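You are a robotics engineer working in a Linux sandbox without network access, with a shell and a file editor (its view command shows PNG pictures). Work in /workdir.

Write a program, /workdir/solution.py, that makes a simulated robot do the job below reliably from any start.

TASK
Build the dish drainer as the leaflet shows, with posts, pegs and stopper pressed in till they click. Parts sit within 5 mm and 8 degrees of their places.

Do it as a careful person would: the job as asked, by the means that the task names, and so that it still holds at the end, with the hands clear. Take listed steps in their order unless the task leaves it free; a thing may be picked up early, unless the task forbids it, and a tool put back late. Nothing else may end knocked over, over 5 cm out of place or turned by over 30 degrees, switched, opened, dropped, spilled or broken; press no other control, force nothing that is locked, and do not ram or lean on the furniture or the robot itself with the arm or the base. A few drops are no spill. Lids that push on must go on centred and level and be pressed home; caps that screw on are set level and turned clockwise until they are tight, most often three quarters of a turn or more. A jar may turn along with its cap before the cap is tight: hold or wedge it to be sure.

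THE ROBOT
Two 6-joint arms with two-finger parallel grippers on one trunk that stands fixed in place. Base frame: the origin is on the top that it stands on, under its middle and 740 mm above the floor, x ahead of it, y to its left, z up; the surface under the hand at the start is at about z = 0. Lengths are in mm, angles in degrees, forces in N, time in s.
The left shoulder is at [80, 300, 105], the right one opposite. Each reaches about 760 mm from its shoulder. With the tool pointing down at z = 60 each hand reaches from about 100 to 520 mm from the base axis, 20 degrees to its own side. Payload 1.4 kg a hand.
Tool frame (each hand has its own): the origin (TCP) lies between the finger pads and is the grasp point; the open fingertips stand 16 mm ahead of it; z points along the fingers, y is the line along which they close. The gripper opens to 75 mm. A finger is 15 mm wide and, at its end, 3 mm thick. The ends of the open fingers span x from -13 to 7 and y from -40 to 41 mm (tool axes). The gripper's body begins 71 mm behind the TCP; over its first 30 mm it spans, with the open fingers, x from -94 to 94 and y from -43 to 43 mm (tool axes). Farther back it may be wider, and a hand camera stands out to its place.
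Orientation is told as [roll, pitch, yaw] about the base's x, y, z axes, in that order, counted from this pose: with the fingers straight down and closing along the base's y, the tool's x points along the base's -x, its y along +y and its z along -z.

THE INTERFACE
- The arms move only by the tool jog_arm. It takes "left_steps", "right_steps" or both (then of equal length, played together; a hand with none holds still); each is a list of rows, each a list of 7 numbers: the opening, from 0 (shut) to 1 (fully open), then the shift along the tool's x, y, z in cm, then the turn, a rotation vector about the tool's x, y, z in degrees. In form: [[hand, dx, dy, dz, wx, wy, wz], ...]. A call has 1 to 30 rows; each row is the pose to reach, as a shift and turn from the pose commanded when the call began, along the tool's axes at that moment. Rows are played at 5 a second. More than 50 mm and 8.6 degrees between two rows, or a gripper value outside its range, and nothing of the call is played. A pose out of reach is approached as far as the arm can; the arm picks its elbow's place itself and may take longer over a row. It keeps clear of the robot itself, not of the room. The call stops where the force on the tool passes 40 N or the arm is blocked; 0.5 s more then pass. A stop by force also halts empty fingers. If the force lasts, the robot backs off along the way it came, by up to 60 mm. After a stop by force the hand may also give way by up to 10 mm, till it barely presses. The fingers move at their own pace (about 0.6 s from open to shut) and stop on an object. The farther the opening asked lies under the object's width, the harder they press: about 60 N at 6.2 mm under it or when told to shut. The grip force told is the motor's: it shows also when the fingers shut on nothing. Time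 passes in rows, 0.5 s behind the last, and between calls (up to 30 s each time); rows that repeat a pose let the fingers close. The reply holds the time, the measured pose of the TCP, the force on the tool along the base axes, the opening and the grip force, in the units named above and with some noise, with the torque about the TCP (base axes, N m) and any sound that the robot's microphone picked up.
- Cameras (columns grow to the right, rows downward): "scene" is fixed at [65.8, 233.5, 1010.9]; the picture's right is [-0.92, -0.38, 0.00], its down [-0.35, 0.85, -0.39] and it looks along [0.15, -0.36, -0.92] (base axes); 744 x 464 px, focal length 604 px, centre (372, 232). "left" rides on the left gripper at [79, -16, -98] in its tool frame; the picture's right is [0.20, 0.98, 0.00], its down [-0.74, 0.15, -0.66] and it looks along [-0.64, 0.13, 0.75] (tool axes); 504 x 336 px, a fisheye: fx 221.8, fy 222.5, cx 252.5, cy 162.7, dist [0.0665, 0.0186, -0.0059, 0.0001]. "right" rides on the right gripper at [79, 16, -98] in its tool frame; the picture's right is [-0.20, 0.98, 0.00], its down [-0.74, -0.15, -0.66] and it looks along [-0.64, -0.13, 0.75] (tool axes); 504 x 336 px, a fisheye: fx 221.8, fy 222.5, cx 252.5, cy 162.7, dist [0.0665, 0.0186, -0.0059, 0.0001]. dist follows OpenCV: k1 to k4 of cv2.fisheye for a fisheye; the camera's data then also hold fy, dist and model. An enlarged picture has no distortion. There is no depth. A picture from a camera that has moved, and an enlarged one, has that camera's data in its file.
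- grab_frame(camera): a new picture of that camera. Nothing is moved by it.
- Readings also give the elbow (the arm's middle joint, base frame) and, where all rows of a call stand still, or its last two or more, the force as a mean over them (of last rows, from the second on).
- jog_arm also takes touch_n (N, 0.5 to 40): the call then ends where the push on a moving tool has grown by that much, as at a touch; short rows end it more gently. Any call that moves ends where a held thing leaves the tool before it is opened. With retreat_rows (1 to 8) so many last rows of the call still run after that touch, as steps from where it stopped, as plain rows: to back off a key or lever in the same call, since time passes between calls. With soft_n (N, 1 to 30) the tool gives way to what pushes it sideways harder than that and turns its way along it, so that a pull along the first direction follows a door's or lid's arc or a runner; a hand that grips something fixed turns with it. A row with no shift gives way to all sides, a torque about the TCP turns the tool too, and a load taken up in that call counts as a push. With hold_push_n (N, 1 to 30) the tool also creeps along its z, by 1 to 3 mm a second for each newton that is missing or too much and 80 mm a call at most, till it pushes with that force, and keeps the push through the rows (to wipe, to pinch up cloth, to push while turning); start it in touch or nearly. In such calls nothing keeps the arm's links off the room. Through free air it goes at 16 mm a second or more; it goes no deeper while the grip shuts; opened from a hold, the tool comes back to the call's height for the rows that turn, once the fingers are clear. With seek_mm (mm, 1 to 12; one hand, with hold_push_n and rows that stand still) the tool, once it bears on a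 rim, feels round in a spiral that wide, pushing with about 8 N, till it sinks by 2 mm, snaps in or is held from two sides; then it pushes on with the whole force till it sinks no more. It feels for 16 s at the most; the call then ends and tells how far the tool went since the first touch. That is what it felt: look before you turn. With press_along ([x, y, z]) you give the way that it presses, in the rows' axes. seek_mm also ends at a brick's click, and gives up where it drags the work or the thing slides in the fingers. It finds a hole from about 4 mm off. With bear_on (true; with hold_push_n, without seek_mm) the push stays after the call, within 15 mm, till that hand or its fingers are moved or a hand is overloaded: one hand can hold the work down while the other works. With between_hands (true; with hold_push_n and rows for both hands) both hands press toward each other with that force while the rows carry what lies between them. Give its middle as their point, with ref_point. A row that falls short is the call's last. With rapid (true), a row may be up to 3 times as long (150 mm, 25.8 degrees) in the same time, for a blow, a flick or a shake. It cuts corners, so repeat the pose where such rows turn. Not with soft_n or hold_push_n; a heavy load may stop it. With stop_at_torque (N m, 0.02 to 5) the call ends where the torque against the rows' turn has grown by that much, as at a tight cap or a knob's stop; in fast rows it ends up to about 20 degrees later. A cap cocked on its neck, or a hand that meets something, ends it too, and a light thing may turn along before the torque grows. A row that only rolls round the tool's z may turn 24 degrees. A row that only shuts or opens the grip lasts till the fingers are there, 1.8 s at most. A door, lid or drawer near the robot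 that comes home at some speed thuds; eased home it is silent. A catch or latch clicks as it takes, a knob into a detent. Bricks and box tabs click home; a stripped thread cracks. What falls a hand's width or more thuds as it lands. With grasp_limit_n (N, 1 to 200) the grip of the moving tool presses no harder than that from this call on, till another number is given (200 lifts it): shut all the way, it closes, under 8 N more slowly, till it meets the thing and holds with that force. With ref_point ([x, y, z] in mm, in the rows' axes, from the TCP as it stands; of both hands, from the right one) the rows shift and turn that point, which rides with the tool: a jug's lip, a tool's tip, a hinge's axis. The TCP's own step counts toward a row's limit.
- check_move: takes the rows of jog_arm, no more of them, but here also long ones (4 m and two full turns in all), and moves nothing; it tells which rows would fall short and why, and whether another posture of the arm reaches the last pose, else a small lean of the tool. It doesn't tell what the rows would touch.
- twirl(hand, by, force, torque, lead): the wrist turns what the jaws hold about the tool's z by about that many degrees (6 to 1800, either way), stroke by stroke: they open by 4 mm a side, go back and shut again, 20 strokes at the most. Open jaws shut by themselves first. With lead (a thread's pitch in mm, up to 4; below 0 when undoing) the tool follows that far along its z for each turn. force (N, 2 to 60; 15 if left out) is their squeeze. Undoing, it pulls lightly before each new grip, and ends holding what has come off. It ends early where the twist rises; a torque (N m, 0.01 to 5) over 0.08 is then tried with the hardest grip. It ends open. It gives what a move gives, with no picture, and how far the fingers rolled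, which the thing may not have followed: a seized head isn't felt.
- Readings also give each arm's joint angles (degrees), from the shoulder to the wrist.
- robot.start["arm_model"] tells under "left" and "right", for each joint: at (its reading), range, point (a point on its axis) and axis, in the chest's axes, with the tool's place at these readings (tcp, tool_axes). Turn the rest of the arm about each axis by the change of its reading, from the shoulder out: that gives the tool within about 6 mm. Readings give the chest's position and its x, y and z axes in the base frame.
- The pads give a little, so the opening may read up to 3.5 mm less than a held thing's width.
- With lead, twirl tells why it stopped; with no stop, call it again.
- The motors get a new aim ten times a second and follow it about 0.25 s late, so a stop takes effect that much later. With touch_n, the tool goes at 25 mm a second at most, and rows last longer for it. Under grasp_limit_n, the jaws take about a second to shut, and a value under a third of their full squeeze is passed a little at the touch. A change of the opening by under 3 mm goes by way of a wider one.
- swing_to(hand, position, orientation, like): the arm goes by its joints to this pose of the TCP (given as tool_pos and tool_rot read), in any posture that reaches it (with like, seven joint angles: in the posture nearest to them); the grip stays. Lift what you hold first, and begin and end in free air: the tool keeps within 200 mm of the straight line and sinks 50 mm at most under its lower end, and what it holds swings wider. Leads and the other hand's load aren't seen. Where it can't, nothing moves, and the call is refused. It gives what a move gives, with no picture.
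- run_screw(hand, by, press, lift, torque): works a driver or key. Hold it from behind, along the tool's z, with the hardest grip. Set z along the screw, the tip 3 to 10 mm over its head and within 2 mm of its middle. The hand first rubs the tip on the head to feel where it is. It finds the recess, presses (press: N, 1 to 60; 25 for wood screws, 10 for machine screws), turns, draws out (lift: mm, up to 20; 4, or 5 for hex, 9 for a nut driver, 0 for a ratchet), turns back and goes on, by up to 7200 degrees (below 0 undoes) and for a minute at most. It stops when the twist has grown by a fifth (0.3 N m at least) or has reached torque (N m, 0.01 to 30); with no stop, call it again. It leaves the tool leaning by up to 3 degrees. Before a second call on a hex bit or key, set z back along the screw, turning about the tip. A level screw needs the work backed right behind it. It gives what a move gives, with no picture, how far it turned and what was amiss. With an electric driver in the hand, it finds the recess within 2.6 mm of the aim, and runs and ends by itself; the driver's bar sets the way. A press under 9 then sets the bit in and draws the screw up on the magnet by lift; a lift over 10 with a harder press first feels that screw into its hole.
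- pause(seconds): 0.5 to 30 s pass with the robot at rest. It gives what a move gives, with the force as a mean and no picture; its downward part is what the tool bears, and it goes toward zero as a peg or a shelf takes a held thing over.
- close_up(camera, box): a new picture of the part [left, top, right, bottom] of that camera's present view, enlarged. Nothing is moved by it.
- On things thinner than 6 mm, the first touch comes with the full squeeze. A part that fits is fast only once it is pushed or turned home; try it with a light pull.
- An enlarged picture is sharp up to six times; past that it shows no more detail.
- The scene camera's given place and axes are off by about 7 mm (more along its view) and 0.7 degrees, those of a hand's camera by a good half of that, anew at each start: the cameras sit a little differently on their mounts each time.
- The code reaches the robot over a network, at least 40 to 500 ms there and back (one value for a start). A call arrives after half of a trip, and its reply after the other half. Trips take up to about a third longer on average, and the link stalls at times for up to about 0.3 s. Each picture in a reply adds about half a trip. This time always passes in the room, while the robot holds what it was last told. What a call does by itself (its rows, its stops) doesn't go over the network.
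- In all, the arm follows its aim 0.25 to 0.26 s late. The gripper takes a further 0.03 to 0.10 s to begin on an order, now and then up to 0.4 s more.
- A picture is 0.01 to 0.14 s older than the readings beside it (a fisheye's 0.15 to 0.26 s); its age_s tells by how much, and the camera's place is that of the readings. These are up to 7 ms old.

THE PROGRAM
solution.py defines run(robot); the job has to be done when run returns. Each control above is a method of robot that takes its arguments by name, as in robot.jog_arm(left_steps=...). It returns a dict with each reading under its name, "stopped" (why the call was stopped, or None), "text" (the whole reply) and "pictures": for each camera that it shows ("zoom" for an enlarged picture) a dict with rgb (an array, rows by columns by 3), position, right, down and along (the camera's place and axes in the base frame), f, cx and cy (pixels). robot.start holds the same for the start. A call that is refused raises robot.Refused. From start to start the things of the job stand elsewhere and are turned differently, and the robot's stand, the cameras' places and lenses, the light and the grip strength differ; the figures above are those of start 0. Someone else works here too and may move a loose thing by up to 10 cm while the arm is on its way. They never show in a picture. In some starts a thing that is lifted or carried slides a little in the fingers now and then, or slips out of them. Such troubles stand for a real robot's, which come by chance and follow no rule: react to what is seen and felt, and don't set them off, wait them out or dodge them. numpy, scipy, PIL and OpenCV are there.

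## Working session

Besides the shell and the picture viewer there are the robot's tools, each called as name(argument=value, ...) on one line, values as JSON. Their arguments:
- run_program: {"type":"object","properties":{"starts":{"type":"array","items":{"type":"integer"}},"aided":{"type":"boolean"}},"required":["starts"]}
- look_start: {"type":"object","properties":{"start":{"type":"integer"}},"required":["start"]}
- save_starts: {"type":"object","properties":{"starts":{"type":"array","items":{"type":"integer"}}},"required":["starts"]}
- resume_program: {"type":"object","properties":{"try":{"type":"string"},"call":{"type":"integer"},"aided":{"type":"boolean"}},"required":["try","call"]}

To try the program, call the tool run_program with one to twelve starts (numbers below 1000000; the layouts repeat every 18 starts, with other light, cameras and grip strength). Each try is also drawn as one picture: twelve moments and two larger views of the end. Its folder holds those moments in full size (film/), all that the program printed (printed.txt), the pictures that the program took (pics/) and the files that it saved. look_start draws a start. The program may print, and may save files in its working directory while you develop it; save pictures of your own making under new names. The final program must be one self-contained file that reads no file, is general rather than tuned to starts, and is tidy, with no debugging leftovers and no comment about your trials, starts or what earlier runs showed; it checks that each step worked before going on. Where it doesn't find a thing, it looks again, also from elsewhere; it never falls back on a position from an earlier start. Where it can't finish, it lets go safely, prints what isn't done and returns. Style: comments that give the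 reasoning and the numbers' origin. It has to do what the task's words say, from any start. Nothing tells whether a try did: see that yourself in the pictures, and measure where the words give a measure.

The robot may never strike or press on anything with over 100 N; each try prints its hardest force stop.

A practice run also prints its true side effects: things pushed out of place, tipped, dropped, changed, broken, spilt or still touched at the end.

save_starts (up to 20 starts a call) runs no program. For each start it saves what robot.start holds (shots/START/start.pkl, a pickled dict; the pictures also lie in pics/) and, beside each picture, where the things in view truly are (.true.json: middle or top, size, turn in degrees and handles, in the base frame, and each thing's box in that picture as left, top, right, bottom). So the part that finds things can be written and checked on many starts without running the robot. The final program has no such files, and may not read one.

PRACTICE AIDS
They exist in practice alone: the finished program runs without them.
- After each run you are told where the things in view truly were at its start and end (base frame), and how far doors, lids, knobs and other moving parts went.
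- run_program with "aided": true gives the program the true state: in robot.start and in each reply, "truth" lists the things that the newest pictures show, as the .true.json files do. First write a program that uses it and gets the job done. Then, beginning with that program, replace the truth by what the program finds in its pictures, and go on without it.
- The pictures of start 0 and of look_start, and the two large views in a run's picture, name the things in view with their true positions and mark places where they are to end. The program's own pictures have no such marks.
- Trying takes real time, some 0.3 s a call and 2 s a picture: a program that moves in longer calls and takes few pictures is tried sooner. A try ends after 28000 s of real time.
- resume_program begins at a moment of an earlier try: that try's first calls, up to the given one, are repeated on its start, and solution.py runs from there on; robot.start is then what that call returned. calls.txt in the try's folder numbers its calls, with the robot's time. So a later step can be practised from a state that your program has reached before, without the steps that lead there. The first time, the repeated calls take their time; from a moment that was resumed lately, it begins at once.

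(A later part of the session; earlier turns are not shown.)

```bash
cd /workdir && cat src/g_plan.py
```

```text
# ---------------------------------------------------------------- planning

FAR = 40.0    # gaps wider than this don't matter
HOVER = 14.0  # a part arrives this far above its hole
# A rail is let go a little above its seat, since the fingertips reach almost to its underside.
EARLY = {'long rail': 1.0, 'short rail': 4.5}


def solid_gaps(balls, solids):
    gaps = np.full(len(balls), FAR)
    for T, half, r in solids:
        d = np.abs((balls[:, :3] - T[:3, 3]) @ T[:3, :3]) - half
        gaps = np.minimum(gaps, np.linalg.norm(np.maximum(d, 0), axis=1) + np.minimum(d.max(1), 0) - r - balls[:, 3])
    return gaps


def placed(kind, T):
    return [(T @ S, half, r) for S, half, r in SOLIDS[kind]]


def hidden(world, point, eyes, but):
    """Which of these cameras have a known thing in their line of sight to the point."""
    line = (point + unit(eyes - point)[:, None] * np.arange(15, 150, 5)[:, None]).reshape(-1, 3)
    solids = [solid for t in world.known() if t is not but and gap(t.pose(), pose(point))[0] < 200
              for solid in placed(t.kind, t.pose())]
    return solid_gaps(np.c_[line, np.zeros(len(line))], solids).reshape(len(eyes), -1).min(1) < 4


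class Room:
    """All that one arm has to keep clear of, as groups of solids."""

    def __init__(self, world, arm, but=(), other_arm=True):
        self.arm = arm
        things = [t for t in world.known() if t not in but and t.parent is not arm]
        other = world.other(arm)
        groups = [placed(t.kind, t.pose()) for t in things]
        groups += [MAST, FEET[other.name]]
        if other_arm:
            groups.append([slab(b[:3], [b[3] + 15] * 3, b[3] + 15) for b in other.bulk(other.true_angles(), False)])
        else:  # wherever it is sent, its upper arm stands about here
            groups.append([rod(other.base + [0, 0, 100], other.base + [0, 0, 400], 125)])
        if world.jars:  # the jars, and beyond them the rest of that kit with its leaflet
            edge = min(jar[1] for jar in world.jars)
            groups += [placed('jar', flat(x, y)) for x, y, _ in world.jars]
            groups.append([slab((420, edge + 330, 0), (280, 300, 140)), slab((640, edge + 300, 0), (110, 300, 270))])
        if not world.leaflet.known:  # its foot is nowhere nearer than 480
            groups += [placed('leaflet', flat(480, y)) for y in (-400, 0, 400)]
        a, b = world.wall or np.array([(0, -440, 0), (1, -440, 0)])  # if unseen, as near as the arm's foot allows
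        groups.append([slab(a - (0, 95, 0), (900, 100, 2000), 0, rz(math.degrees(math.atan2(*(b - a)[1::-1]))))])
        groups.append([slab((780, 0, 0), (100, 2000, 2000))])  # the back wall, nowhere nearer than 680
        self.groups = groups
        self.bounds = []
        for solids in groups:
            reach = np.array([[T[:3, 3] + s * (np.abs(T[:3, :3]) @ half + r) for s in (-1, 1)] for T, half, r in solids])
            self.bounds.append((reach[:, 0].min(0) - FAR, reach[:, 1].max(0) + FAR))

    def gaps(self, q, opening, load=None):
        """For each posture: the gap to each group, to the arm's own foot and upper arm, and to the table."""
        hand, limbs = self.arm.balls(q, opening)
        frames = links(self.arm.base, q)
        if load is not None:
            hand = np.concatenate([hand, carried(frames[6], load)], 1)
        balls = np.concatenate([hand, limbs], 1).reshape(-1, 4)
        low, high = (balls[:, :3] - balls[:, 3:]).T, (balls[:, :3] + balls[:, 3:]).T
        columns = []
        for solids, (lo, hi) in zip(self.groups, self.bounds):
            near = np.flatnonzero((low[2] < hi[2]) & (high[0] > lo[0]) & (low[0] < hi[0]) & (high[1] > lo[1]) & (low[1] < hi[1]))
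            gaps = np.full(len(balls), FAR)
            if len(near):
                gaps[near] = solid_gaps(balls[near], solids)
            columns.append(gaps.reshape(len(q), -1).min(1))
        columns.append(solid_gaps(hand.reshape(-1, 4), FEET[self.arm.name]).reshape(len(q), -1).min(1))
        up = (hand[..., :3] - frames[1][:, None, :3, 3]) @ frames[1][:, :3, :3]
        up[..., 2] -= np.clip(up[..., 2], 0, UPPER)
        columns.append((np.linalg.norm(up, axis=-1) - hand[..., 3] - 51).min(1))  # with the margin that the robot keeps
        columns.append((hand[..., 2] - hand[..., 3]).min(1) + 1.5)  # fingertips may graze the table
        return np.minimum(np.stack(columns, 1), FAR)

    def leeway(self, q):
        return leeway(q - self.arm.belief.x[self.arm.own[:6]])

    def detours(self, start, goal):
        """Via points to try: none; up to one level and across; and ever wilder ones by chance."""
        base, rng, tries = self.arm.base, np.random.default_rng(0), [[]]
        ends = [(q, links(base, q)[6]) for q in (start, goal)]
        for level in np.arange(min(T[2, 3] for _, T in ends) + 15, 330, 15):
            rises = [(q, T, level - T[2, 3]) for q, T in ends if level > T[2, 3] + 5]
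            swung = [lifted(base, q, rise) for q, _, rise in rises]
            plumb = [angles(base, raised(T, rise)) for _, T, rise in rises]
            tries += [[a if self.leeway(a) > 3 else b for a, b in zip(plumb, swung)], swung]
        for k in range(400):  # raising the shoulder or the elbow lifts the hand
            size = math.radians(3 + k / 8)
            lifts = [-size * rng.uniform([0, -0.3, -0.5, 0, 0, 0], [0, 1.3, 1.3, 0, 0, 0])
                     + size * rng.normal(size=6) * [0.2, 0, 0, 0.4, 0.3, 0.5] * (k % 2) for _ in range(2)]
            shares = rng.uniform(0, 0.3, 2) * (k % 3 == 0)
            tries.append([start + shares[0] * (goal - start) + lifts[0], goal + shares[1] * (start - goal) + lifts[1]])
        return [np.array([start, *[np.clip(v, JOINT_LOW + 0.1, JOINT_HIGH - 0.1) for v in vias], goal]) for vias in tries]

    def route(self, start, goal, opening, load):
        """A free way from start to goal, as legs of joint angles with the gap at each; None if there is none."""
        base, ends = self.arm.base, np.array([start, goal])
        end_gaps = self.gaps(ends, opening, load).min(1)
        if end_gaps[1] < -4:
            log('  route blocked', np.round(self.gaps(ends, opening, load)[1]))  # dbg
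            return None
        end_points, least = links(base, ends)[6][:, :3, 3], min(end_gaps.min() - 1.5, 6)

        def leg(a, b, step):
            q = np.linspace(a, b, int(sweep(base, a, b) / step) + 2)
            return q, self.gaps(q, opening, load).min(1)

        def lack(q, gaps):
            """The mm missing to a gap of 22. Near an end that is itself tight, it is enough for the gap to grow."""
            away = np.linalg.norm(links(base, q)[6][:, None, :3, 3] - end_points, axis=-1)
            return max((np.minimum((end_gaps + 0.12 * away).min(1) - 1.5, 22) - gaps).max(), 0) + 100 * (gaps.min() < least)

        def effort(stops):
            """What a way's height and winding are worth in such mm. A part is carried low, as it may fall."""
            return links(base, stops)[6][:, 2, 3].max() / (15 if len(load) else 50) + np.abs(np.diff(stops, axis=0)).sum()

        best = np.inf, None
        for cost, stops in sorted([(effort(stops), stops) for stops in self.detours(start, goal)], key=lambda way: way[0]):
            if cost >= best[0]:
                break
            worst = 0.0
            for step in (14, 5):  # coarsely first, which rules most ways out
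                legs = []
                for a, b in zip(stops, stops[1:]):
                    if cost + worst < best[0]:
                        legs.append(leg(a, b, step))
                        worst = max(worst, lack(*legs[-1]))
            if cost + worst < best[0]:
                best = cost + worst, legs
        log('  route', len(best[1]), round(max(lack(*l) for l in best[1]), 1), round(min(g.min() for _, g in best[1]), 1), end_gaps, end_points[:, 2], round(max(links(base, q)[6][:, 2, 3].max() for q, _ in best[1])), len(load) > 0)  # dbg
        return best[1] if min(gaps.min() for _, gaps in best[1]) >= least else None


def sweep(base, a, b):
    """About how far, in mm, the hand's parts travel from posture a to b."""
    T = links(base, np.linspace(a, b, 4))[6]
    shift = np.linalg.norm(np.diff(T[:, :3, 3], axis=0), axis=1).sum()
    return max(shift, 160 * np.abs(b - a).max())


class Grasp:
    """The tool's pose in the part's frame, the part's width there, and how much less it is liked."""

    def __init__(self, kind, G, width, cost, spare=6.0):
        self.kind, self.G, self.width, self.cost = kind, G, width, cost
        self.opening = min(width + 2 * spare, 75.0)

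    def moved(self, G):
        return Grasp(self.kind, G, self.width, self.cost, (self.opening - self.width) / 2)

    @cached_property
    def back(self):
        """How far back along its axis the open hand is clear of the part by more than it may be off."""
        balls = finger_balls(self.opening)
        balls = np.vstack([balls, balls * [1, 0, 1, 1]])
        return next((d for d in range(30, 90, 6)
                     if solid_gaps(carried(self.G @ pose((0, 0, -d)), balls), SOLIDS[self.kind]).min() > 10), 90)

    @cached_property
    def balls(self):
        """The hand, open and shut, in the part's frame. Its big parts get a margin."""
        palm = palm_balls(self.opening, 0) + [0, 0, 0, 10]
        return carried(self.G, np.vstack([finger_balls(self.opening), finger_balls(self.width), palm]))


def rail_grasps(kind, step, leans, width, height, turn):
    """Across a rail that is that wide and high as it lies, with the fingertips 3 mm short of the table."""
    hole, found = TIPS[kind][0, 0], []
    for x in np.linspace(4 - hole, hole - 4, int(2 * hole / step) + 1):
        for lean in leans:
            z = 3 + 16 * math.cos(math.radians(lean)) + 6 * abs(math.sin(math.radians(lean))) - height / 2
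            # Near the middle, an error in the hand's turn counts least; the camera sees 80 mm to its side.
            cost = (lean / 30) ** 2 + (x / 75) ** 2 + 0.7 * soft(x + hole, 70, 100) + abs(turn) / 30
            found.append(Grasp(kind, pose((x, 0, RAIL / 2), rx(turn)) @ tool_pose((0, 0, z), 0, lean), width, cost, 4.0))
    return found


def upright_grasps(kind):
    found = []
    if kind in PLUGGED:
        # Height, width there, and a cost: high grips guide the plug less well and are for tight places.
        spots = {'post': [(44, 16, 0)], 'peg': [(50, 15.7, 0), (68, 15, 0.3), (86, 14.5, 0.8)],
                 'stopper': [(38, 14.4, 0), (42, 14.4, 2), (46, 14.4, 5)]}[kind]
        found = [Grasp(kind, tool_pose((0, 0, height), 0, lean), width, cost + ((lean - 12) / 18) ** 2, 4 if cost > 1 else 6)
                 for height, width, cost in spots for lean in (-20, -10, 0, 5, 10, 20, 28, 35, 42, 50)]
    elif kind == 'hoop':  # across the top bar, about which the hand may also roll
        for y, z, rolls in ((0, 74, (0, 15, -15, 30, -30, 42, -42)), (-30, 69, (0,)), (30, 69, (0,))):
            found += [Grasp(kind, pose((0, y, z), ry(roll)) @ tool_pose((0, 0, 0), 90, lean), 10,
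                            ((lean - 5) / 25) ** 2 + (roll / 25) ** 2 + abs(y) / 30, 4.5)
                      for roll in rolls for lean in (-30, -15, 0, 10, 20, 30, 40)]
    elif kind == 'cup':  # round the whole cup, or pinching one wall
        for yaw, half in ((0, 27), (90, 23)):
            for lean in (-30, -15, 0, 12, 24, 35, 45):
                cost = ((lean - 8) / 25) ** 2
                found.append(Grasp(kind, tool_pose((0, 0, 74), yaw, lean), 2 * half, cost))
                found += [Grasp(kind, flat(0, 0, yaw) @ tool_pose((0, s * (half - 1.5), 79), 0, lean), 2.5, cost + 1.5, 7)
                          for s in (1, -1)]
    else:
        found = rail_grasps(kind, 14, (-30, -15, 0, 12, 24, 35, 45), 18, RAIL, 0)
    return found


def lying_grasps(kind):
    """Grasps for a part that has toppled. The other hand then has to take it over."""
    if kind in RAILS:
        return [g for turn in (90, -90) for g in rail_grasps(kind, 39, (-25, 0, 25), RAIL, 18, turn)]
    # Where on the part, the hand's heading, the width there, and how high that spot lies above the table.
    spots = {'stopper': [((0, 0, 4), 0, 10, 11), ((0, 0, 30), 0, 14.4, 7.5)],
             'post': [((0, 0, z), 0, width, 8) for z, width in ((5, 10), (24, 16), (43, 16), (72, 8.2))],
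             'peg': [((0, 0, z), 0, width, 7.5) for z, width in ((24, 16.7), (55, 15.5), (88, 14.4))],
             'hoop': [((0, y, z), 0, 10, 5.5) for y in (LEG, -LEG) for z in (25, 45)],
             'cup': [((0, 0, z), yaw, width, 20) for z in (18, 50) for yaw, width in ((0, 51), (90, 43))]}[kind]
    found = []
    for at, yaw, width, height in spots:
        for slant in (-30, -15, 0, 15, 30):
            reach = min((height - 1 - 6 * abs(math.sin(math.radians(slant)))) / math.cos(math.radians(slant)), 16)
            found += [Grasp(kind, tool_pose(at, yaw, side * (90 + slant)) @ pose((0, 0, reach - 16)), width,
                            3 + (slant / 25) ** 2, 5) for side in (1, -1)]
    if kind == 'hoop':
        found += [Grasp(kind, pose((0, 0, 75.5), ry(roll)) @ tool_pose((0, 0, 12.5), 90, lean), 10, 3.5, 5)
                  for roll in (90, -90) for lean in (-15, 0, 15)]
    if kind == 'cup':  # upside down
        found += [Grasp(kind, tool_pose((0, 0, 8), yaw, 180 + slant), width, 3 + (slant / 25) ** 2)
                  for yaw, width in ((0, 50), (90, 42)) for slant in (-30, -15, 0, 15, 30)]
    return found


@cache
def grasps(kind):
    return upright_grasps(kind) + lying_grasps(kind)


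def spins(kind, step):
    """The turns after which a part looks the same."""
    return np.array([flat(0, 0, a) for a in np.arange(0, 360, step if kind in PLUGGED else 180)])


def crowding(gaps, ease):
    """A cost for gaps under 10 mm. The last column is the table, which fingertips may come close to."""
    blocked = (gaps.min(1) < 0.5 - ease) | (gaps[:, -1] < -2.5)
    eased = gaps + np.eye(gaps.shape[1])[-1] * 7
    return np.where(blocked, np.inf, 6 * (np.maximum(1 - eased / 10, 0) ** 2).sum(1))


def rate(world, arm, part, T, options, lift, ease=0.0):
    """For each grasp: the cost of handling the part at pose T, and the best of its spins.

    All shapes have a few mm of margin; `ease` gives up that much of it, and some of the joints' leeway.
    """
    turns, bold = spins(part.kind, 7.5 if ease else 15), min(ease, 3)
    room = Room(world, arm, [part], other_arm=False)
    costs = np.full((len(options), len(turns)), np.inf)
    own = placed(part.kind, T)
    for k, grasp in enumerate(options):
        at, balls = T @ turns @ grasp.G, carried(T @ turns, grasp.balls[grasp.balls[:, 3] < 12])
        ok = np.flatnonzero((at[:, 2, 2] < -0.55) & ((balls[..., 2] - balls[..., 3]).min(1) > -1 - bold))
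        if not len(ok):
            continue
        steps = [at @ pose((0, 0, -share * grasp.back)) for share in (0, 0.5, 1)] + [raised(at, lift / 2), raised(at, lift)]
        q = angles(arm.base, np.array(steps))
        room_left = room.leeway(q).min(0)
        ok = ok[room_left[ok] > 4 - bold]
        if not len(ok):
            continue
        cost = 3 * soft(room_left[ok], 18, 4) ** 2 + ((q[0, ok, 4:] / [0.8, 1.6]) ** 2).sum(1)
        empty = q[:3, ok].reshape(-1, 6)
        itself = solid_gaps(arm.balls(empty, grasp.opening)[0].reshape(-1, 4), own).reshape(3, len(ok), -1).min((0, 2))
        gaps = np.vstack([room.gaps(empty, grasp.opening), room.gaps(q[3:, ok].reshape(-1, 6), grasp.width)])
        cost += crowding(gaps.reshape(5, len(ok), -1).min(0), ease)
        if part.kind in PLUGGED:  # the hand's camera should see the plug
            cost += 4 * hidden(world, T[:3, 3] + (0, 0, lift - 5), (steps[-1][ok] @ arm.camera.local)[:, :3, 3], part)
        costs[k, ok] = np.where(itself > 1 - bold, cost, np.inf)
    return costs.min(1), turns[costs.argmin(1)]


def lift_of(part):
    """How far a part has to rise to be clear of its hole, or of what it rests on."""
    return 12 + (DEPTH[part.kind] if part.parent or part.astray else 10)


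def rate_putting(world, arm, part, seat, options, ease=0.0):
    early = EARLY.get(part.kind, 0.0)
    return rate(world, arm, part, raised(world.tray.pose() @ seat, early), options, DEPTH[part.kind] + HOVER - early, ease)


def ball_gap(A, B):
    return (cdist(A[:, :3], B[:, :3]) - A[:, 3:] - B[:, 3]).min()


def sharing(first, second):
    """For each spin of the second grasp: the cost of having both hands on the part."""
    gaps = np.array([ball_gap(first.balls, B) for B in carried(spins(first.kind, 45), second.balls)])
    return np.where(gaps > 1, 10 + 8 * soft(gaps, 14, 0) ** 2, np.inf)


@cache
def sharing_table(kind):
    options = grasps(kind)
    table = np.full((len(options),) * 2, np.inf)
    for i, j in zip(*np.triu_indices(len(options), 1)):
        table[i, j] = table[j, i] = sharing(options[i], options[j]).min()
    return table


def onward(world, arm, part, seat, handovers, ease):
    """For each grasp in this arm: the cost of getting the part into its seat with up to so many handovers."""
    options = grasps(part.kind)
    costs = rate_putting(world, arm, part, seat, options, ease)[0]
    if handovers:
        later = onward(world, world.other(arm), part, seat, handovers - 1, ease)
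        costs = np.minimum(costs, (sharing_table(part.kind) + later).min(1))
    return costs + [grasp.cost for grasp in options]


class Plan:
    """One arm takes a part; `spin` turns the part's frame to the grasp's. In a handover, the giver has a posture too."""

    def __init__(self, cost, part, arm, grasp, spin, giving=None):
        self.cost, self.part, self.arm, self.grasp, self.spin, self.giving = cost, part, arm, grasp, spin, giving
        self.back = grasp.back if giving is None else grasp.back + 25

    def at(self, short=0.0):
        """The tool's pose at the grasp, or that far short of it."""
        return self.part.pose() @ self.spin @ self.grasp.G @ pose((0, 0, -short))

    def opening(self, world):
        """The opening that leaves the fingers as far from the part as from its neighbours, up to 9 mm."""
        if self.giving is not None:
            return self.grasp.opening
        room = Room(world, self.arm, [self.part], other_arm=False)
        q = angles(self.arm.base, np.array([self.at(share * self.back) for share in (0, 0.5, 1)]))
        options = np.minimum(np.linspace(self.grasp.opening, self.grasp.width + 18, 6), 75)
        return float(max(options, key=lambda wide: min((wide - self.grasp.width) / 2, room.gaps(q, wide)[:, :-1].min() - 2)))


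def plan_picking(world, part, seat, handovers, ease, tried):
    """The cheapest way over both arms and all grasps to pick up a part for that seat, or None.

    `tried` counts how often each arm and grasp has been planned for that seat; repeats cost more.
    """
    best, options = None, grasps(part.kind)
    for arm in world.arms.values():
        total, turns = rate(world, arm, part, part.pose(), options, lift_of(part), ease)
        if np.isfinite(total).any():
            total += onward(world, arm, part, seat, handovers, ease) + [1.5 * tried.count((arm, g)) for g in options]
            k = int(total.argmin())
            if np.isfinite(total[k]) and (best is None or total[k] < best.cost):
                best = Plan(float(total[k]), part, arm, options[k], turns[k])
    return best


def meeting_place(world, giver, held, grasp, spin):
    """A plan for the other arm to take the giver's part with that grasp, somewhere in the air; or None."""
    taker, part, n = world.other(giver), giver.held, 6000
    rng = np.random.default_rng(0)
    T = np.tile(np.eye(4), (n, 1, 1))
    T[:, :3, :3], T[:, :3, 3] = Rotation.random(n, rng).as_matrix(), rng.uniform((220, -120, 150), (380, 120, 300), (n, 3))
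    back = pose((0, 0, -grasp.back - 25))
    moves = [(arm, angles(arm.base, np.array([T @ G, T @ G @ back])), Room(world, arm, [part], False))
             for arm, G in ((giver, held.G), (taker, spin @ grasp.G))]
    room_left = np.min([room.leeway(q).min(0) for _, q, room in moves], 0)
    # Low and near the robot, a part that falls does least harm.
    cost = 3 * soft(room_left, 45, 8) ** 2 + T[:, 2, 3] / 150 + T[:, 0, 3] / 150
    for k in np.argsort(np.where(room_left > 8, cost, np.inf))[:min(80, (room_left > 8).sum())]:
        giving, (taking, waiting) = moves[0][1][0, k], moves[1][1][:, k]
        if (all(room.gaps(q[:, k], 60, arm.load()).min() > 25 for arm, q, room in moves)
                and ball_gap(np.vstack(taker.balls(waiting, grasp.opening)), giver.bulk(giving, False)) > 19
                and ball_gap(taker.balls(taking, grasp.opening)[1], giver.bulk(giving)) > 25
                and ball_gap(giver.balls(giving, held.opening)[1], taker.bulk(taking)) > 25):
            return Plan(float(cost[k]), part, taker, grasp, spin, giving)
    return None


def plan_handover(world, giver, held, seat):
    """How the other arm takes over the giver's part so that it gets nearer to its seat, or None."""
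    part = giver.held
    options, turns = grasps(part.kind), spins(part.kind, 45)
    shared = np.array([sharing(held, grasp) for grasp in options])
    for ease in (0.0, 3.0):
        total = shared + onward(world, world.other(giver), part, seat, 1, ease)[:, None]
        for k in np.argsort(total, axis=None)[:min(30, np.isfinite(total).sum())]:
            plan = meeting_place(world, giver, held, options[k // len(turns)], turns[k % len(turns)])
            if plan:
                return plan
    return None


def plan_unloading(world, arm, standing):
    """A tool pose that brings the held part down to just above an empty piece of the table, or None.

    With `standing` the part is upright there; else it comes down as it is held.
    """
    spots = GRID[::10, ::10].reshape(-1, 2)
    spots = spots[(spots[:, 0] > 110) & (spots[:, 1] < world.left_edge() - 70) & (np.linalg.norm(spots - arm.base[:2], axis=1) < 520)]
    facing = np.array([flat(*p, math.degrees(math.atan2(*(p - arm.base[:2])[::-1]))) for p in spots])
    if standing:
        holds = [flat(0, 0, turn) @ inv(arm.held.relative()) for turn in range(0, 360, 20)]
    else:
        holds = [tool_pose((0, 0, 0), turn, lean) for lean in (0, 20) for turn in range(-90, 91, 30)]
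    balls, room, best = np.vstack([arm.load(), finger_balls(arm.opening)]), Room(world, arm, other_arm=False), (-9, None)
    for hold in holds:
        down = carried(hold, balls)
        T = facing @ raised(hold, 1.5 - (down[:, 2] - down[:, 3]).min())
        q = angles(arm.base, np.array([T, raised(T, 50)]))
        ok = np.flatnonzero(room.leeway(q).min(0) > 8)
        if len(ok):
            gaps = room.gaps(q[:, ok].reshape(-1, 6), arm.opening + 14, arm.load())[:, :-1].reshape(2, len(ok), -1).min((0, 2))
            # Roomy, at a handy reach, and towards the middle, where both arms get at it.
            merit = (gaps - np.abs(spots[ok, 1]) / 100 - np.abs(np.linalg.norm(spots[ok] - arm.base[:2], axis=1) - 340) / 15
                     - 3 * (q[0, ok, 4:] ** 2).sum(1))
            merit[gaps < 4] = -np.inf
            best = max(best, (merit.max(), T[ok[merit.argmax()]]), key=lambda option: option[0])
    return best[1]


def vantage(world, arm, point, seed, distance, unlike=None):
    """A posture from which the hand's camera has the point in plain view, with its cost; or None.

    It looks past the other arm if that one is at work, and from another side than a camera at `unlike`.
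    """
    rng, n = np.random.default_rng(seed), 5000
    other = world.other(arm)
    slant, far = np.radians(rng.uniform(0, 65 if other.held else 50, n)), distance * rng.uniform(0.75, 1.3, n)
    looks = Rotation.from_euler('ZYZ', np.c_[rng.uniform(0, 2 * np.pi, n), np.pi - slant,
                                             rng.uniform(0, 2 * np.pi, n)]).as_matrix()
    C = np.tile(np.eye(4), (n, 1, 1))
    C[:, :3, 3] = point - looks[:, :, 2] * far[:, None]
    C[:, :3, :3] = looks @ rx(-19)  # the clear part of the picture lies 19 degrees above its middle
    T = C @ inv(arm.camera.local)
    q = angles(arm.base, T)
    room = Room(world, arm, other_arm=bool(other.held))
    cost = ((slant / 0.45) ** 2 + ((far / distance - 1) / 0.25) ** 2 + ((q[:, 4:] / [0.7, 2.0]) ** 2).sum(1)
            + 0.4 * np.abs(q - arm.q).max(1) + 4 * soft(-arm.side * T[:, 1, 3], 0, 150) + rng.uniform(0, 0.5, n))
    if unlike is not None:
        cost += 8 * soft(looks[:, :, 2] @ unit(point - unlike), 0.6, 0.95)
    # At 150 mm the fingers pass over all that may stand unseen on the table.
    ok = np.flatnonzero((room.leeway(q) > 6) & (T[:, 2, 3] > 150) & (T[:, 0, 3] < 480))
    if other.held:
        balls = np.vstack(other.balls(other.true_angles(), other.opening))
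        along = np.maximum((point - balls[:, :3]) @ looks[ok, :, 2].T, 0)
        aside = np.sqrt(np.maximum(((point - balls[:, :3]) ** 2).sum(1)[:, None] - along ** 2, 0))
        ok = ok[(aside - balls[:, 3:] > 6 + 0.08 * along).all(0)]
    if unlike is not None and len(ok):
        cost[ok] += 12 * hidden(world, point, C[ok, :3, 3], other.held)
    ok = ok[np.argsort(cost[ok])[:150]]
    if len(ok):
        ok = ok[room.gaps(q[ok], 75).min(1) > 25]
    return (float(cost[ok[0]]), q[ok[0]]) if len(ok) else None


def arm_gap(a, qa, b, qb):
    """The least gap between arm a in each of its postures and arm b in any of its own."""
    return np.array([ball_gap(A, b.bulk(qb).reshape(-1, 4)) for A in a.bulk(qa)])


def parking(world, arm, heading, postures):
    """A high, drawn-in posture near that heading which leaves the other arm room for its postures."""
    q = np.radians([[h, shoulder, elbow, 92, 0, 0] for h in range(-90, 91, 10) for shoulder, elbow in ((-14, 92), (-45, 90))])
    want = 0.5 * (arm.q[0] + 0.3 * arm.side) if heading is None else math.radians(heading)
    gaps = Room(world, arm, other_arm=False).gaps(q, 75, arm.load()).min(1)
    cost = np.abs(q[:, 0] - want) - 0.3 * q[:, 1] + 10 * soft(gaps, 35, 0) ** 2 + 100 * (gaps < 8)
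    return q[(cost + 10 * soft(arm_gap(arm, q, world.other(arm), postures), 120, 0) ** 2).argmin()]
```

```bash
cd /workdir && cat src/i_look.py
```

```text
# ---------------------------------------------------------------- looking

NUDGED = spread((1.5, 1.5, 0.1), (0.05, 0.05, 0.5))  # how far a thing shifts as it is worked on
STRAYED = spread((7, 7, 2), (0.5, 0.5, 4))           # how far round its place a picture is searched
GRIPPED = spread((0.9, 0.4, 1.1), (2.0, 0.6, 0.6))   # a part in the fingers, in the tool's axes
SLID = spread((4, 1, 5), (3, 8, 2))                  # the same, if it has slid


def in_hand(cov, part):
    """A covariance along the tool's axes, for the part that the tool holds."""
    return moved_to(cov, inv(part.relative()))


class Lookout:
    """Takes pictures, moves the hands' cameras to good views, and keeps the belief up to date."""

    def __init__(self, robot):
        self.robot, self.world = robot, World(robot.start)
        self.hands = {name: Hand(robot, self.world, name) for name in BASES}
        self.views = 0  # seeds the choice of views, so that a second look comes from elsewhere

    def other(self, hand):
        return next(h for h in self.hands.values() if h is not hand)

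    def park(self, hand, heading=None, way=None):
        """Draws a hand in, clear of the other arm and of the `way` that one is about to go."""
        postures = self.world.other(hand.arm).true_angles()[None] if way is None else way
        try:
            hand.travel(parking(self.world, hand.arm, heading, postures), rest=0)
        except Trouble:  # it stays where it is, and the other arm's routes go round it
            log(' park failed', sys.exc_info()[1])  # dbg
            pass

    def go(self, hand, q):
        """Travels to a posture. The other arm steps out of the way, unless it holds something."""
        arm, other = hand.arm, self.other(hand)
        way = np.linspace(arm.true_angles(), q, 5)
        if not other.arm.held and arm_gap(other.arm, other.arm.true_angles()[None], arm, way)[0] < 70:
            self.park(other, way=way)
        hand.travel(q)

    def draw_near(self, hand, goal, thing):
        """Travels to the tool pose goal() by that thing; if that is tight for what is known, with a look from above first."""
        arm = hand.arm
        q = angles(arm.base, goal())
        doubt = self.world.doubt(arm, q, thing)
        room = Room(self.world, arm, other_arm=False).gaps(q[None], max(hand.grip, arm.opening), arm.load()).min()
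        log(' near', round(doubt, 1), round(room, 1))  # dbg
        if room < 4 * doubt - 3:
            self.go(hand, lifted(arm.base, q, 45))
            self.correct(self.look(hand.name))
        self.go(hand, angles(arm.base, goal()))

    def look(self, camera):
        pic = self.robot.grab_frame(camera=camera)['pictures'][camera]
        arm = self.world.arms.get(camera)
        if arm:  # the arm may have crept on since its last reading
            arm.absorb(View.placed(pic) @ inv(arm.camera.local))
        shot = Shot(self.world, camera, pic)
        keep(self, shot, pic)  # dbg
        return shot

    def zoom(self, shot, point, size):
        """A close-up of a picture just taken, which shows `size` mm round that point."""
        half = max(size * shot.view.f[0] / np.linalg.norm(point - shot.pose()[:3, 3]), 35)
        middle = np.clip(shot.pixels(point), half, [shot.view.w - half, shot.view.h - half])
        box = [int(v) for v in np.r_[middle - half, middle + half]]
        pic = self.robot.close_up(camera=shot.name, box=box)['pictures']['zoom']
        close = Shot(self.world, shot.name, pic, shot)
        keep(self, close, pic)  # dbg
        return close

    def view(self, point, distance=380.0, hands=None, unlike=None):
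        """A picture of that point from whichever free hand gets the better view; None if neither gets there."""
        self.views += 1
        options = [(vantage(self.world, hand.arm, point, self.views, distance, unlike), hand)
                   for hand in hands or self.hands.values() if not hand.arm.held]
        for _, q, hand in sorted([(*found, hand) for found, hand in options if found], key=lambda option: option[0]):
            try:
                self.go(hand, q)
                if hand.grip < 75:  # out of the picture's middle
                    hand.fingers(75.0)
                return self.look(hand.name)
            except Trouble:
                log(' view failed', sys.exc_info()[1])  # dbg
                continue
        return None

    def observe(self, shot, thing, wider=None, along=(), least=0.45):
        """Corrects the belief by the thing's edges; `wider` is how far it may have strayed meanwhile."""
        world = self.world
        fit = world.match(shot, thing, along=along)
        if wider is not None and (fit.share < 0.75 or thing.kind in RAILS):
            other = world.match(shot, thing, wider, along)
            # A rail that has shifted lengthwise still matches in all but its ends.
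            needed = 0.05 if thing.kind in RAILS else 0.12
            if other.share > max(fit.share + needed, least) and other.count > fit.count + 3 and other.surprise < 20:
                log('  WIDER', thing.kind, round(fit.share, 2), fit.count)  # dbg
                thing.loosen(wider)
                fit = other
        before = inv(shot.pose()) @ thing.pose()  # dbg
        if fit.shows(least):
            world.accept(shot, thing, fit)
        log('  see', shot.name, thing.kind, round(fit.share, 2), fit.count, twist(before, fit.T) * [1, 1, 1, 57, 57, 57], thing.pose()[:3, 3], fit.shows(least))  # dbg
        return fit

    def observe_loose(self, shot, thing, least=0.45):
        """The same for a thing on the table, with what stands in it."""
        return self.observe(shot, thing, level(STRAYED, thing.pose()), self.world.standing_in(thing), least)

    def in_sight(self, shot, thing):
        corners = np.vstack(thing.shape.pieces)
        return shot.shows(apply(thing.pose(), np.vstack([corners, (corners + corners.mean(0)) / 2]))).mean()

    def landmarks(self, shot, least):
        """The things on the table of which the picture should show that share."""
        return [t for t in self.world.loose() if t.known and t is not self.world.leaflet and self.in_sight(shot, t) > least]

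    def correct(self, shot, but=None):
        """Corrects the camera's arm, and the things, by all that is in sight."""
        for thing in self.landmarks(shot, 0.4):
            if thing is not but:
                self.observe(shot, thing, along=self.world.standing_in(thing), least=0.5)

    def review(self, shot, but=(), reach=2000.0):
        """Notices which of the things within reach of the camera have been moved."""
        for thing in self.landmarks(shot, 0.6):
            if thing not in but and gap(thing.pose(), shot.pose())[0] < reach:
                fit = self.world.match(shot, thing, along=self.world.standing_in(thing))
                if fit.share < 0.6: log('  review', shot.name, thing.kind, round(fit.share, 2), fit.total)  # dbg
                if fit.share < 0.45 and self.observe_loose(shot, thing, 0.6).denies():
                    log('  LOST', thing.kind)  # dbg
                    thing.lose()

    def missing(self):
        return [t for t in self.world.loose() if not t.known and not t.given_up]

    def take_stock(self, shot):
        """Corrects the known things by this picture, and looks for the others in it."""
        world, failed = self.world, set()
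        self.correct(shot)
        find_jars(world, shot)
        for thing in self.missing():
            # The leaflet is found by the tray, and its pictures could pass for the smaller parts.
            needs = {'leaflet': world.tray, 'stopper': world.leaflet, 'short rail': world.leaflet}.get(thing.kind)
            if thing.astray:
                search_stray(world, shot, thing)
            elif needs not in self.missing() and thing.kind not in failed and not search(world, shot, thing):
                failed.add(thing.kind)
        show(self, shot)  # dbg

    def overview(self, scene=None):
        """A scene picture of the whole table: the arms step aside twice."""
        for headings in ({'left': 40, 'right': 70}, {'right': -50, 'left': -10}):
            for name, heading in headings.items():
                self.park(self.hands[name], heading)
            shot = self.look('scene')
            scene = shot.fill_from(scene) if scene else shot
        return scene

    def least_seen(self, sought, doubt):
        """The middle of the piece of table where the sought thing most likely is, given what was seen of each."""
        world, x, y = self.world, GRID[..., 0], GRID[..., 1]
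        free = (x > -40) & (x < 560) & (y > world.right_edge() + 10) & (y < min([jar[1] for jar in world.jars] + [380]))
        likely = 0.02 + (sought.last is not None and np.exp(-((GRID - sought.last[:2, 3]) ** 2).sum(-1) / 150 ** 2))
        things = [] if sought.astray else world.known()  # a dropped part may lie on other things
        solids = FEET['left'] + FEET['right'] + MAST + [s for t in things for s in placed(t.kind, t.pose())]
        free[free] = solid_gaps(np.c_[GRID[free], np.full(free.sum(), 10.0), np.zeros(free.sum())], solids) > 5
        blurred = cv2.GaussianBlur(doubt * free * likely, (0, 0), 40 / CELL)
        return np.r_[GRID[np.unravel_index((blurred * free).argmax(), x.shape)], 10]

    def look_round(self, scene):
        """Takes stock in a scene picture, then looks from above at hints, or where least was seen, till nothing is missing."""
        world, doubt, shot = self.world, np.ones(GRID.shape[:2]), scene
        for turn in range(20):
            if shot:
                strays = [t for t in self.missing() if t.astray]
                self.take_stock(shot)
                close = 1.0 if shot is scene else np.linalg.norm(GRID - shot.pose()[:2, 3], axis=-1) < 330
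                doubt *= 1 - (0.6 if strays else 0.9) * close * from_above(shot, unexplained(world, shot), 10)
            world.leaflet.given_up |= turn == 8  # it is then kept clear of wherever it could be
            if not self.missing():
                return
            sought = max(self.missing(), key=lambda t: t.hint[0])
            if sought.hint[1] is not None and turn % 3 != 2:
                at, sought.hint = sought.hint[1], (0.0, None)
            else:
                at = self.least_seen(sought, doubt)
            log(' look at', at, [t.kind for t in self.missing()])  # dbg
            doubt *= 1 - 0.6 * (np.linalg.norm(GRID - at[:2], axis=-1) < 70)
            shot = self.view(at, 280.0 if sought.astray and sought.kind != 'long rail' else 380.0,
                             unlike=sought.shots[0].pose()[:3, 3] if sought.shots else None)
        lost = self.missing()
        for thing in lost:
            thing.given_up = True
        raise Trouble('not found: ' + ', '.join(t.kind for t in lost))

    def survey(self):
        world = self.world
        for name in BASES:
            world.calibrate(Shot(world, name, self.robot.start['pictures'][name]))
        scene = Shot(world, 'scene', self.robot.start['pictures']['scene'])
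        find_jars(world, scene)
        find_wall(world, scene)
        for hand in self.hands.values():  # up, before anything is known of what stands round the hands
            hand.rise(190)
        scene = self.overview(scene)
        find_jars(world, scene)
        find_wall(world, scene)
        self.look_round(scene)
        # Each arm's errors are learnt from a safe height before it goes down.
        for name, thing in (('left', world.holder), ('right', world.tray)):
            shot = self.view(thing.pose()[:3, 3] - [30, 0, 0], hands=[self.hands[name]])
            if shot:
                self.take_stock(shot)
```

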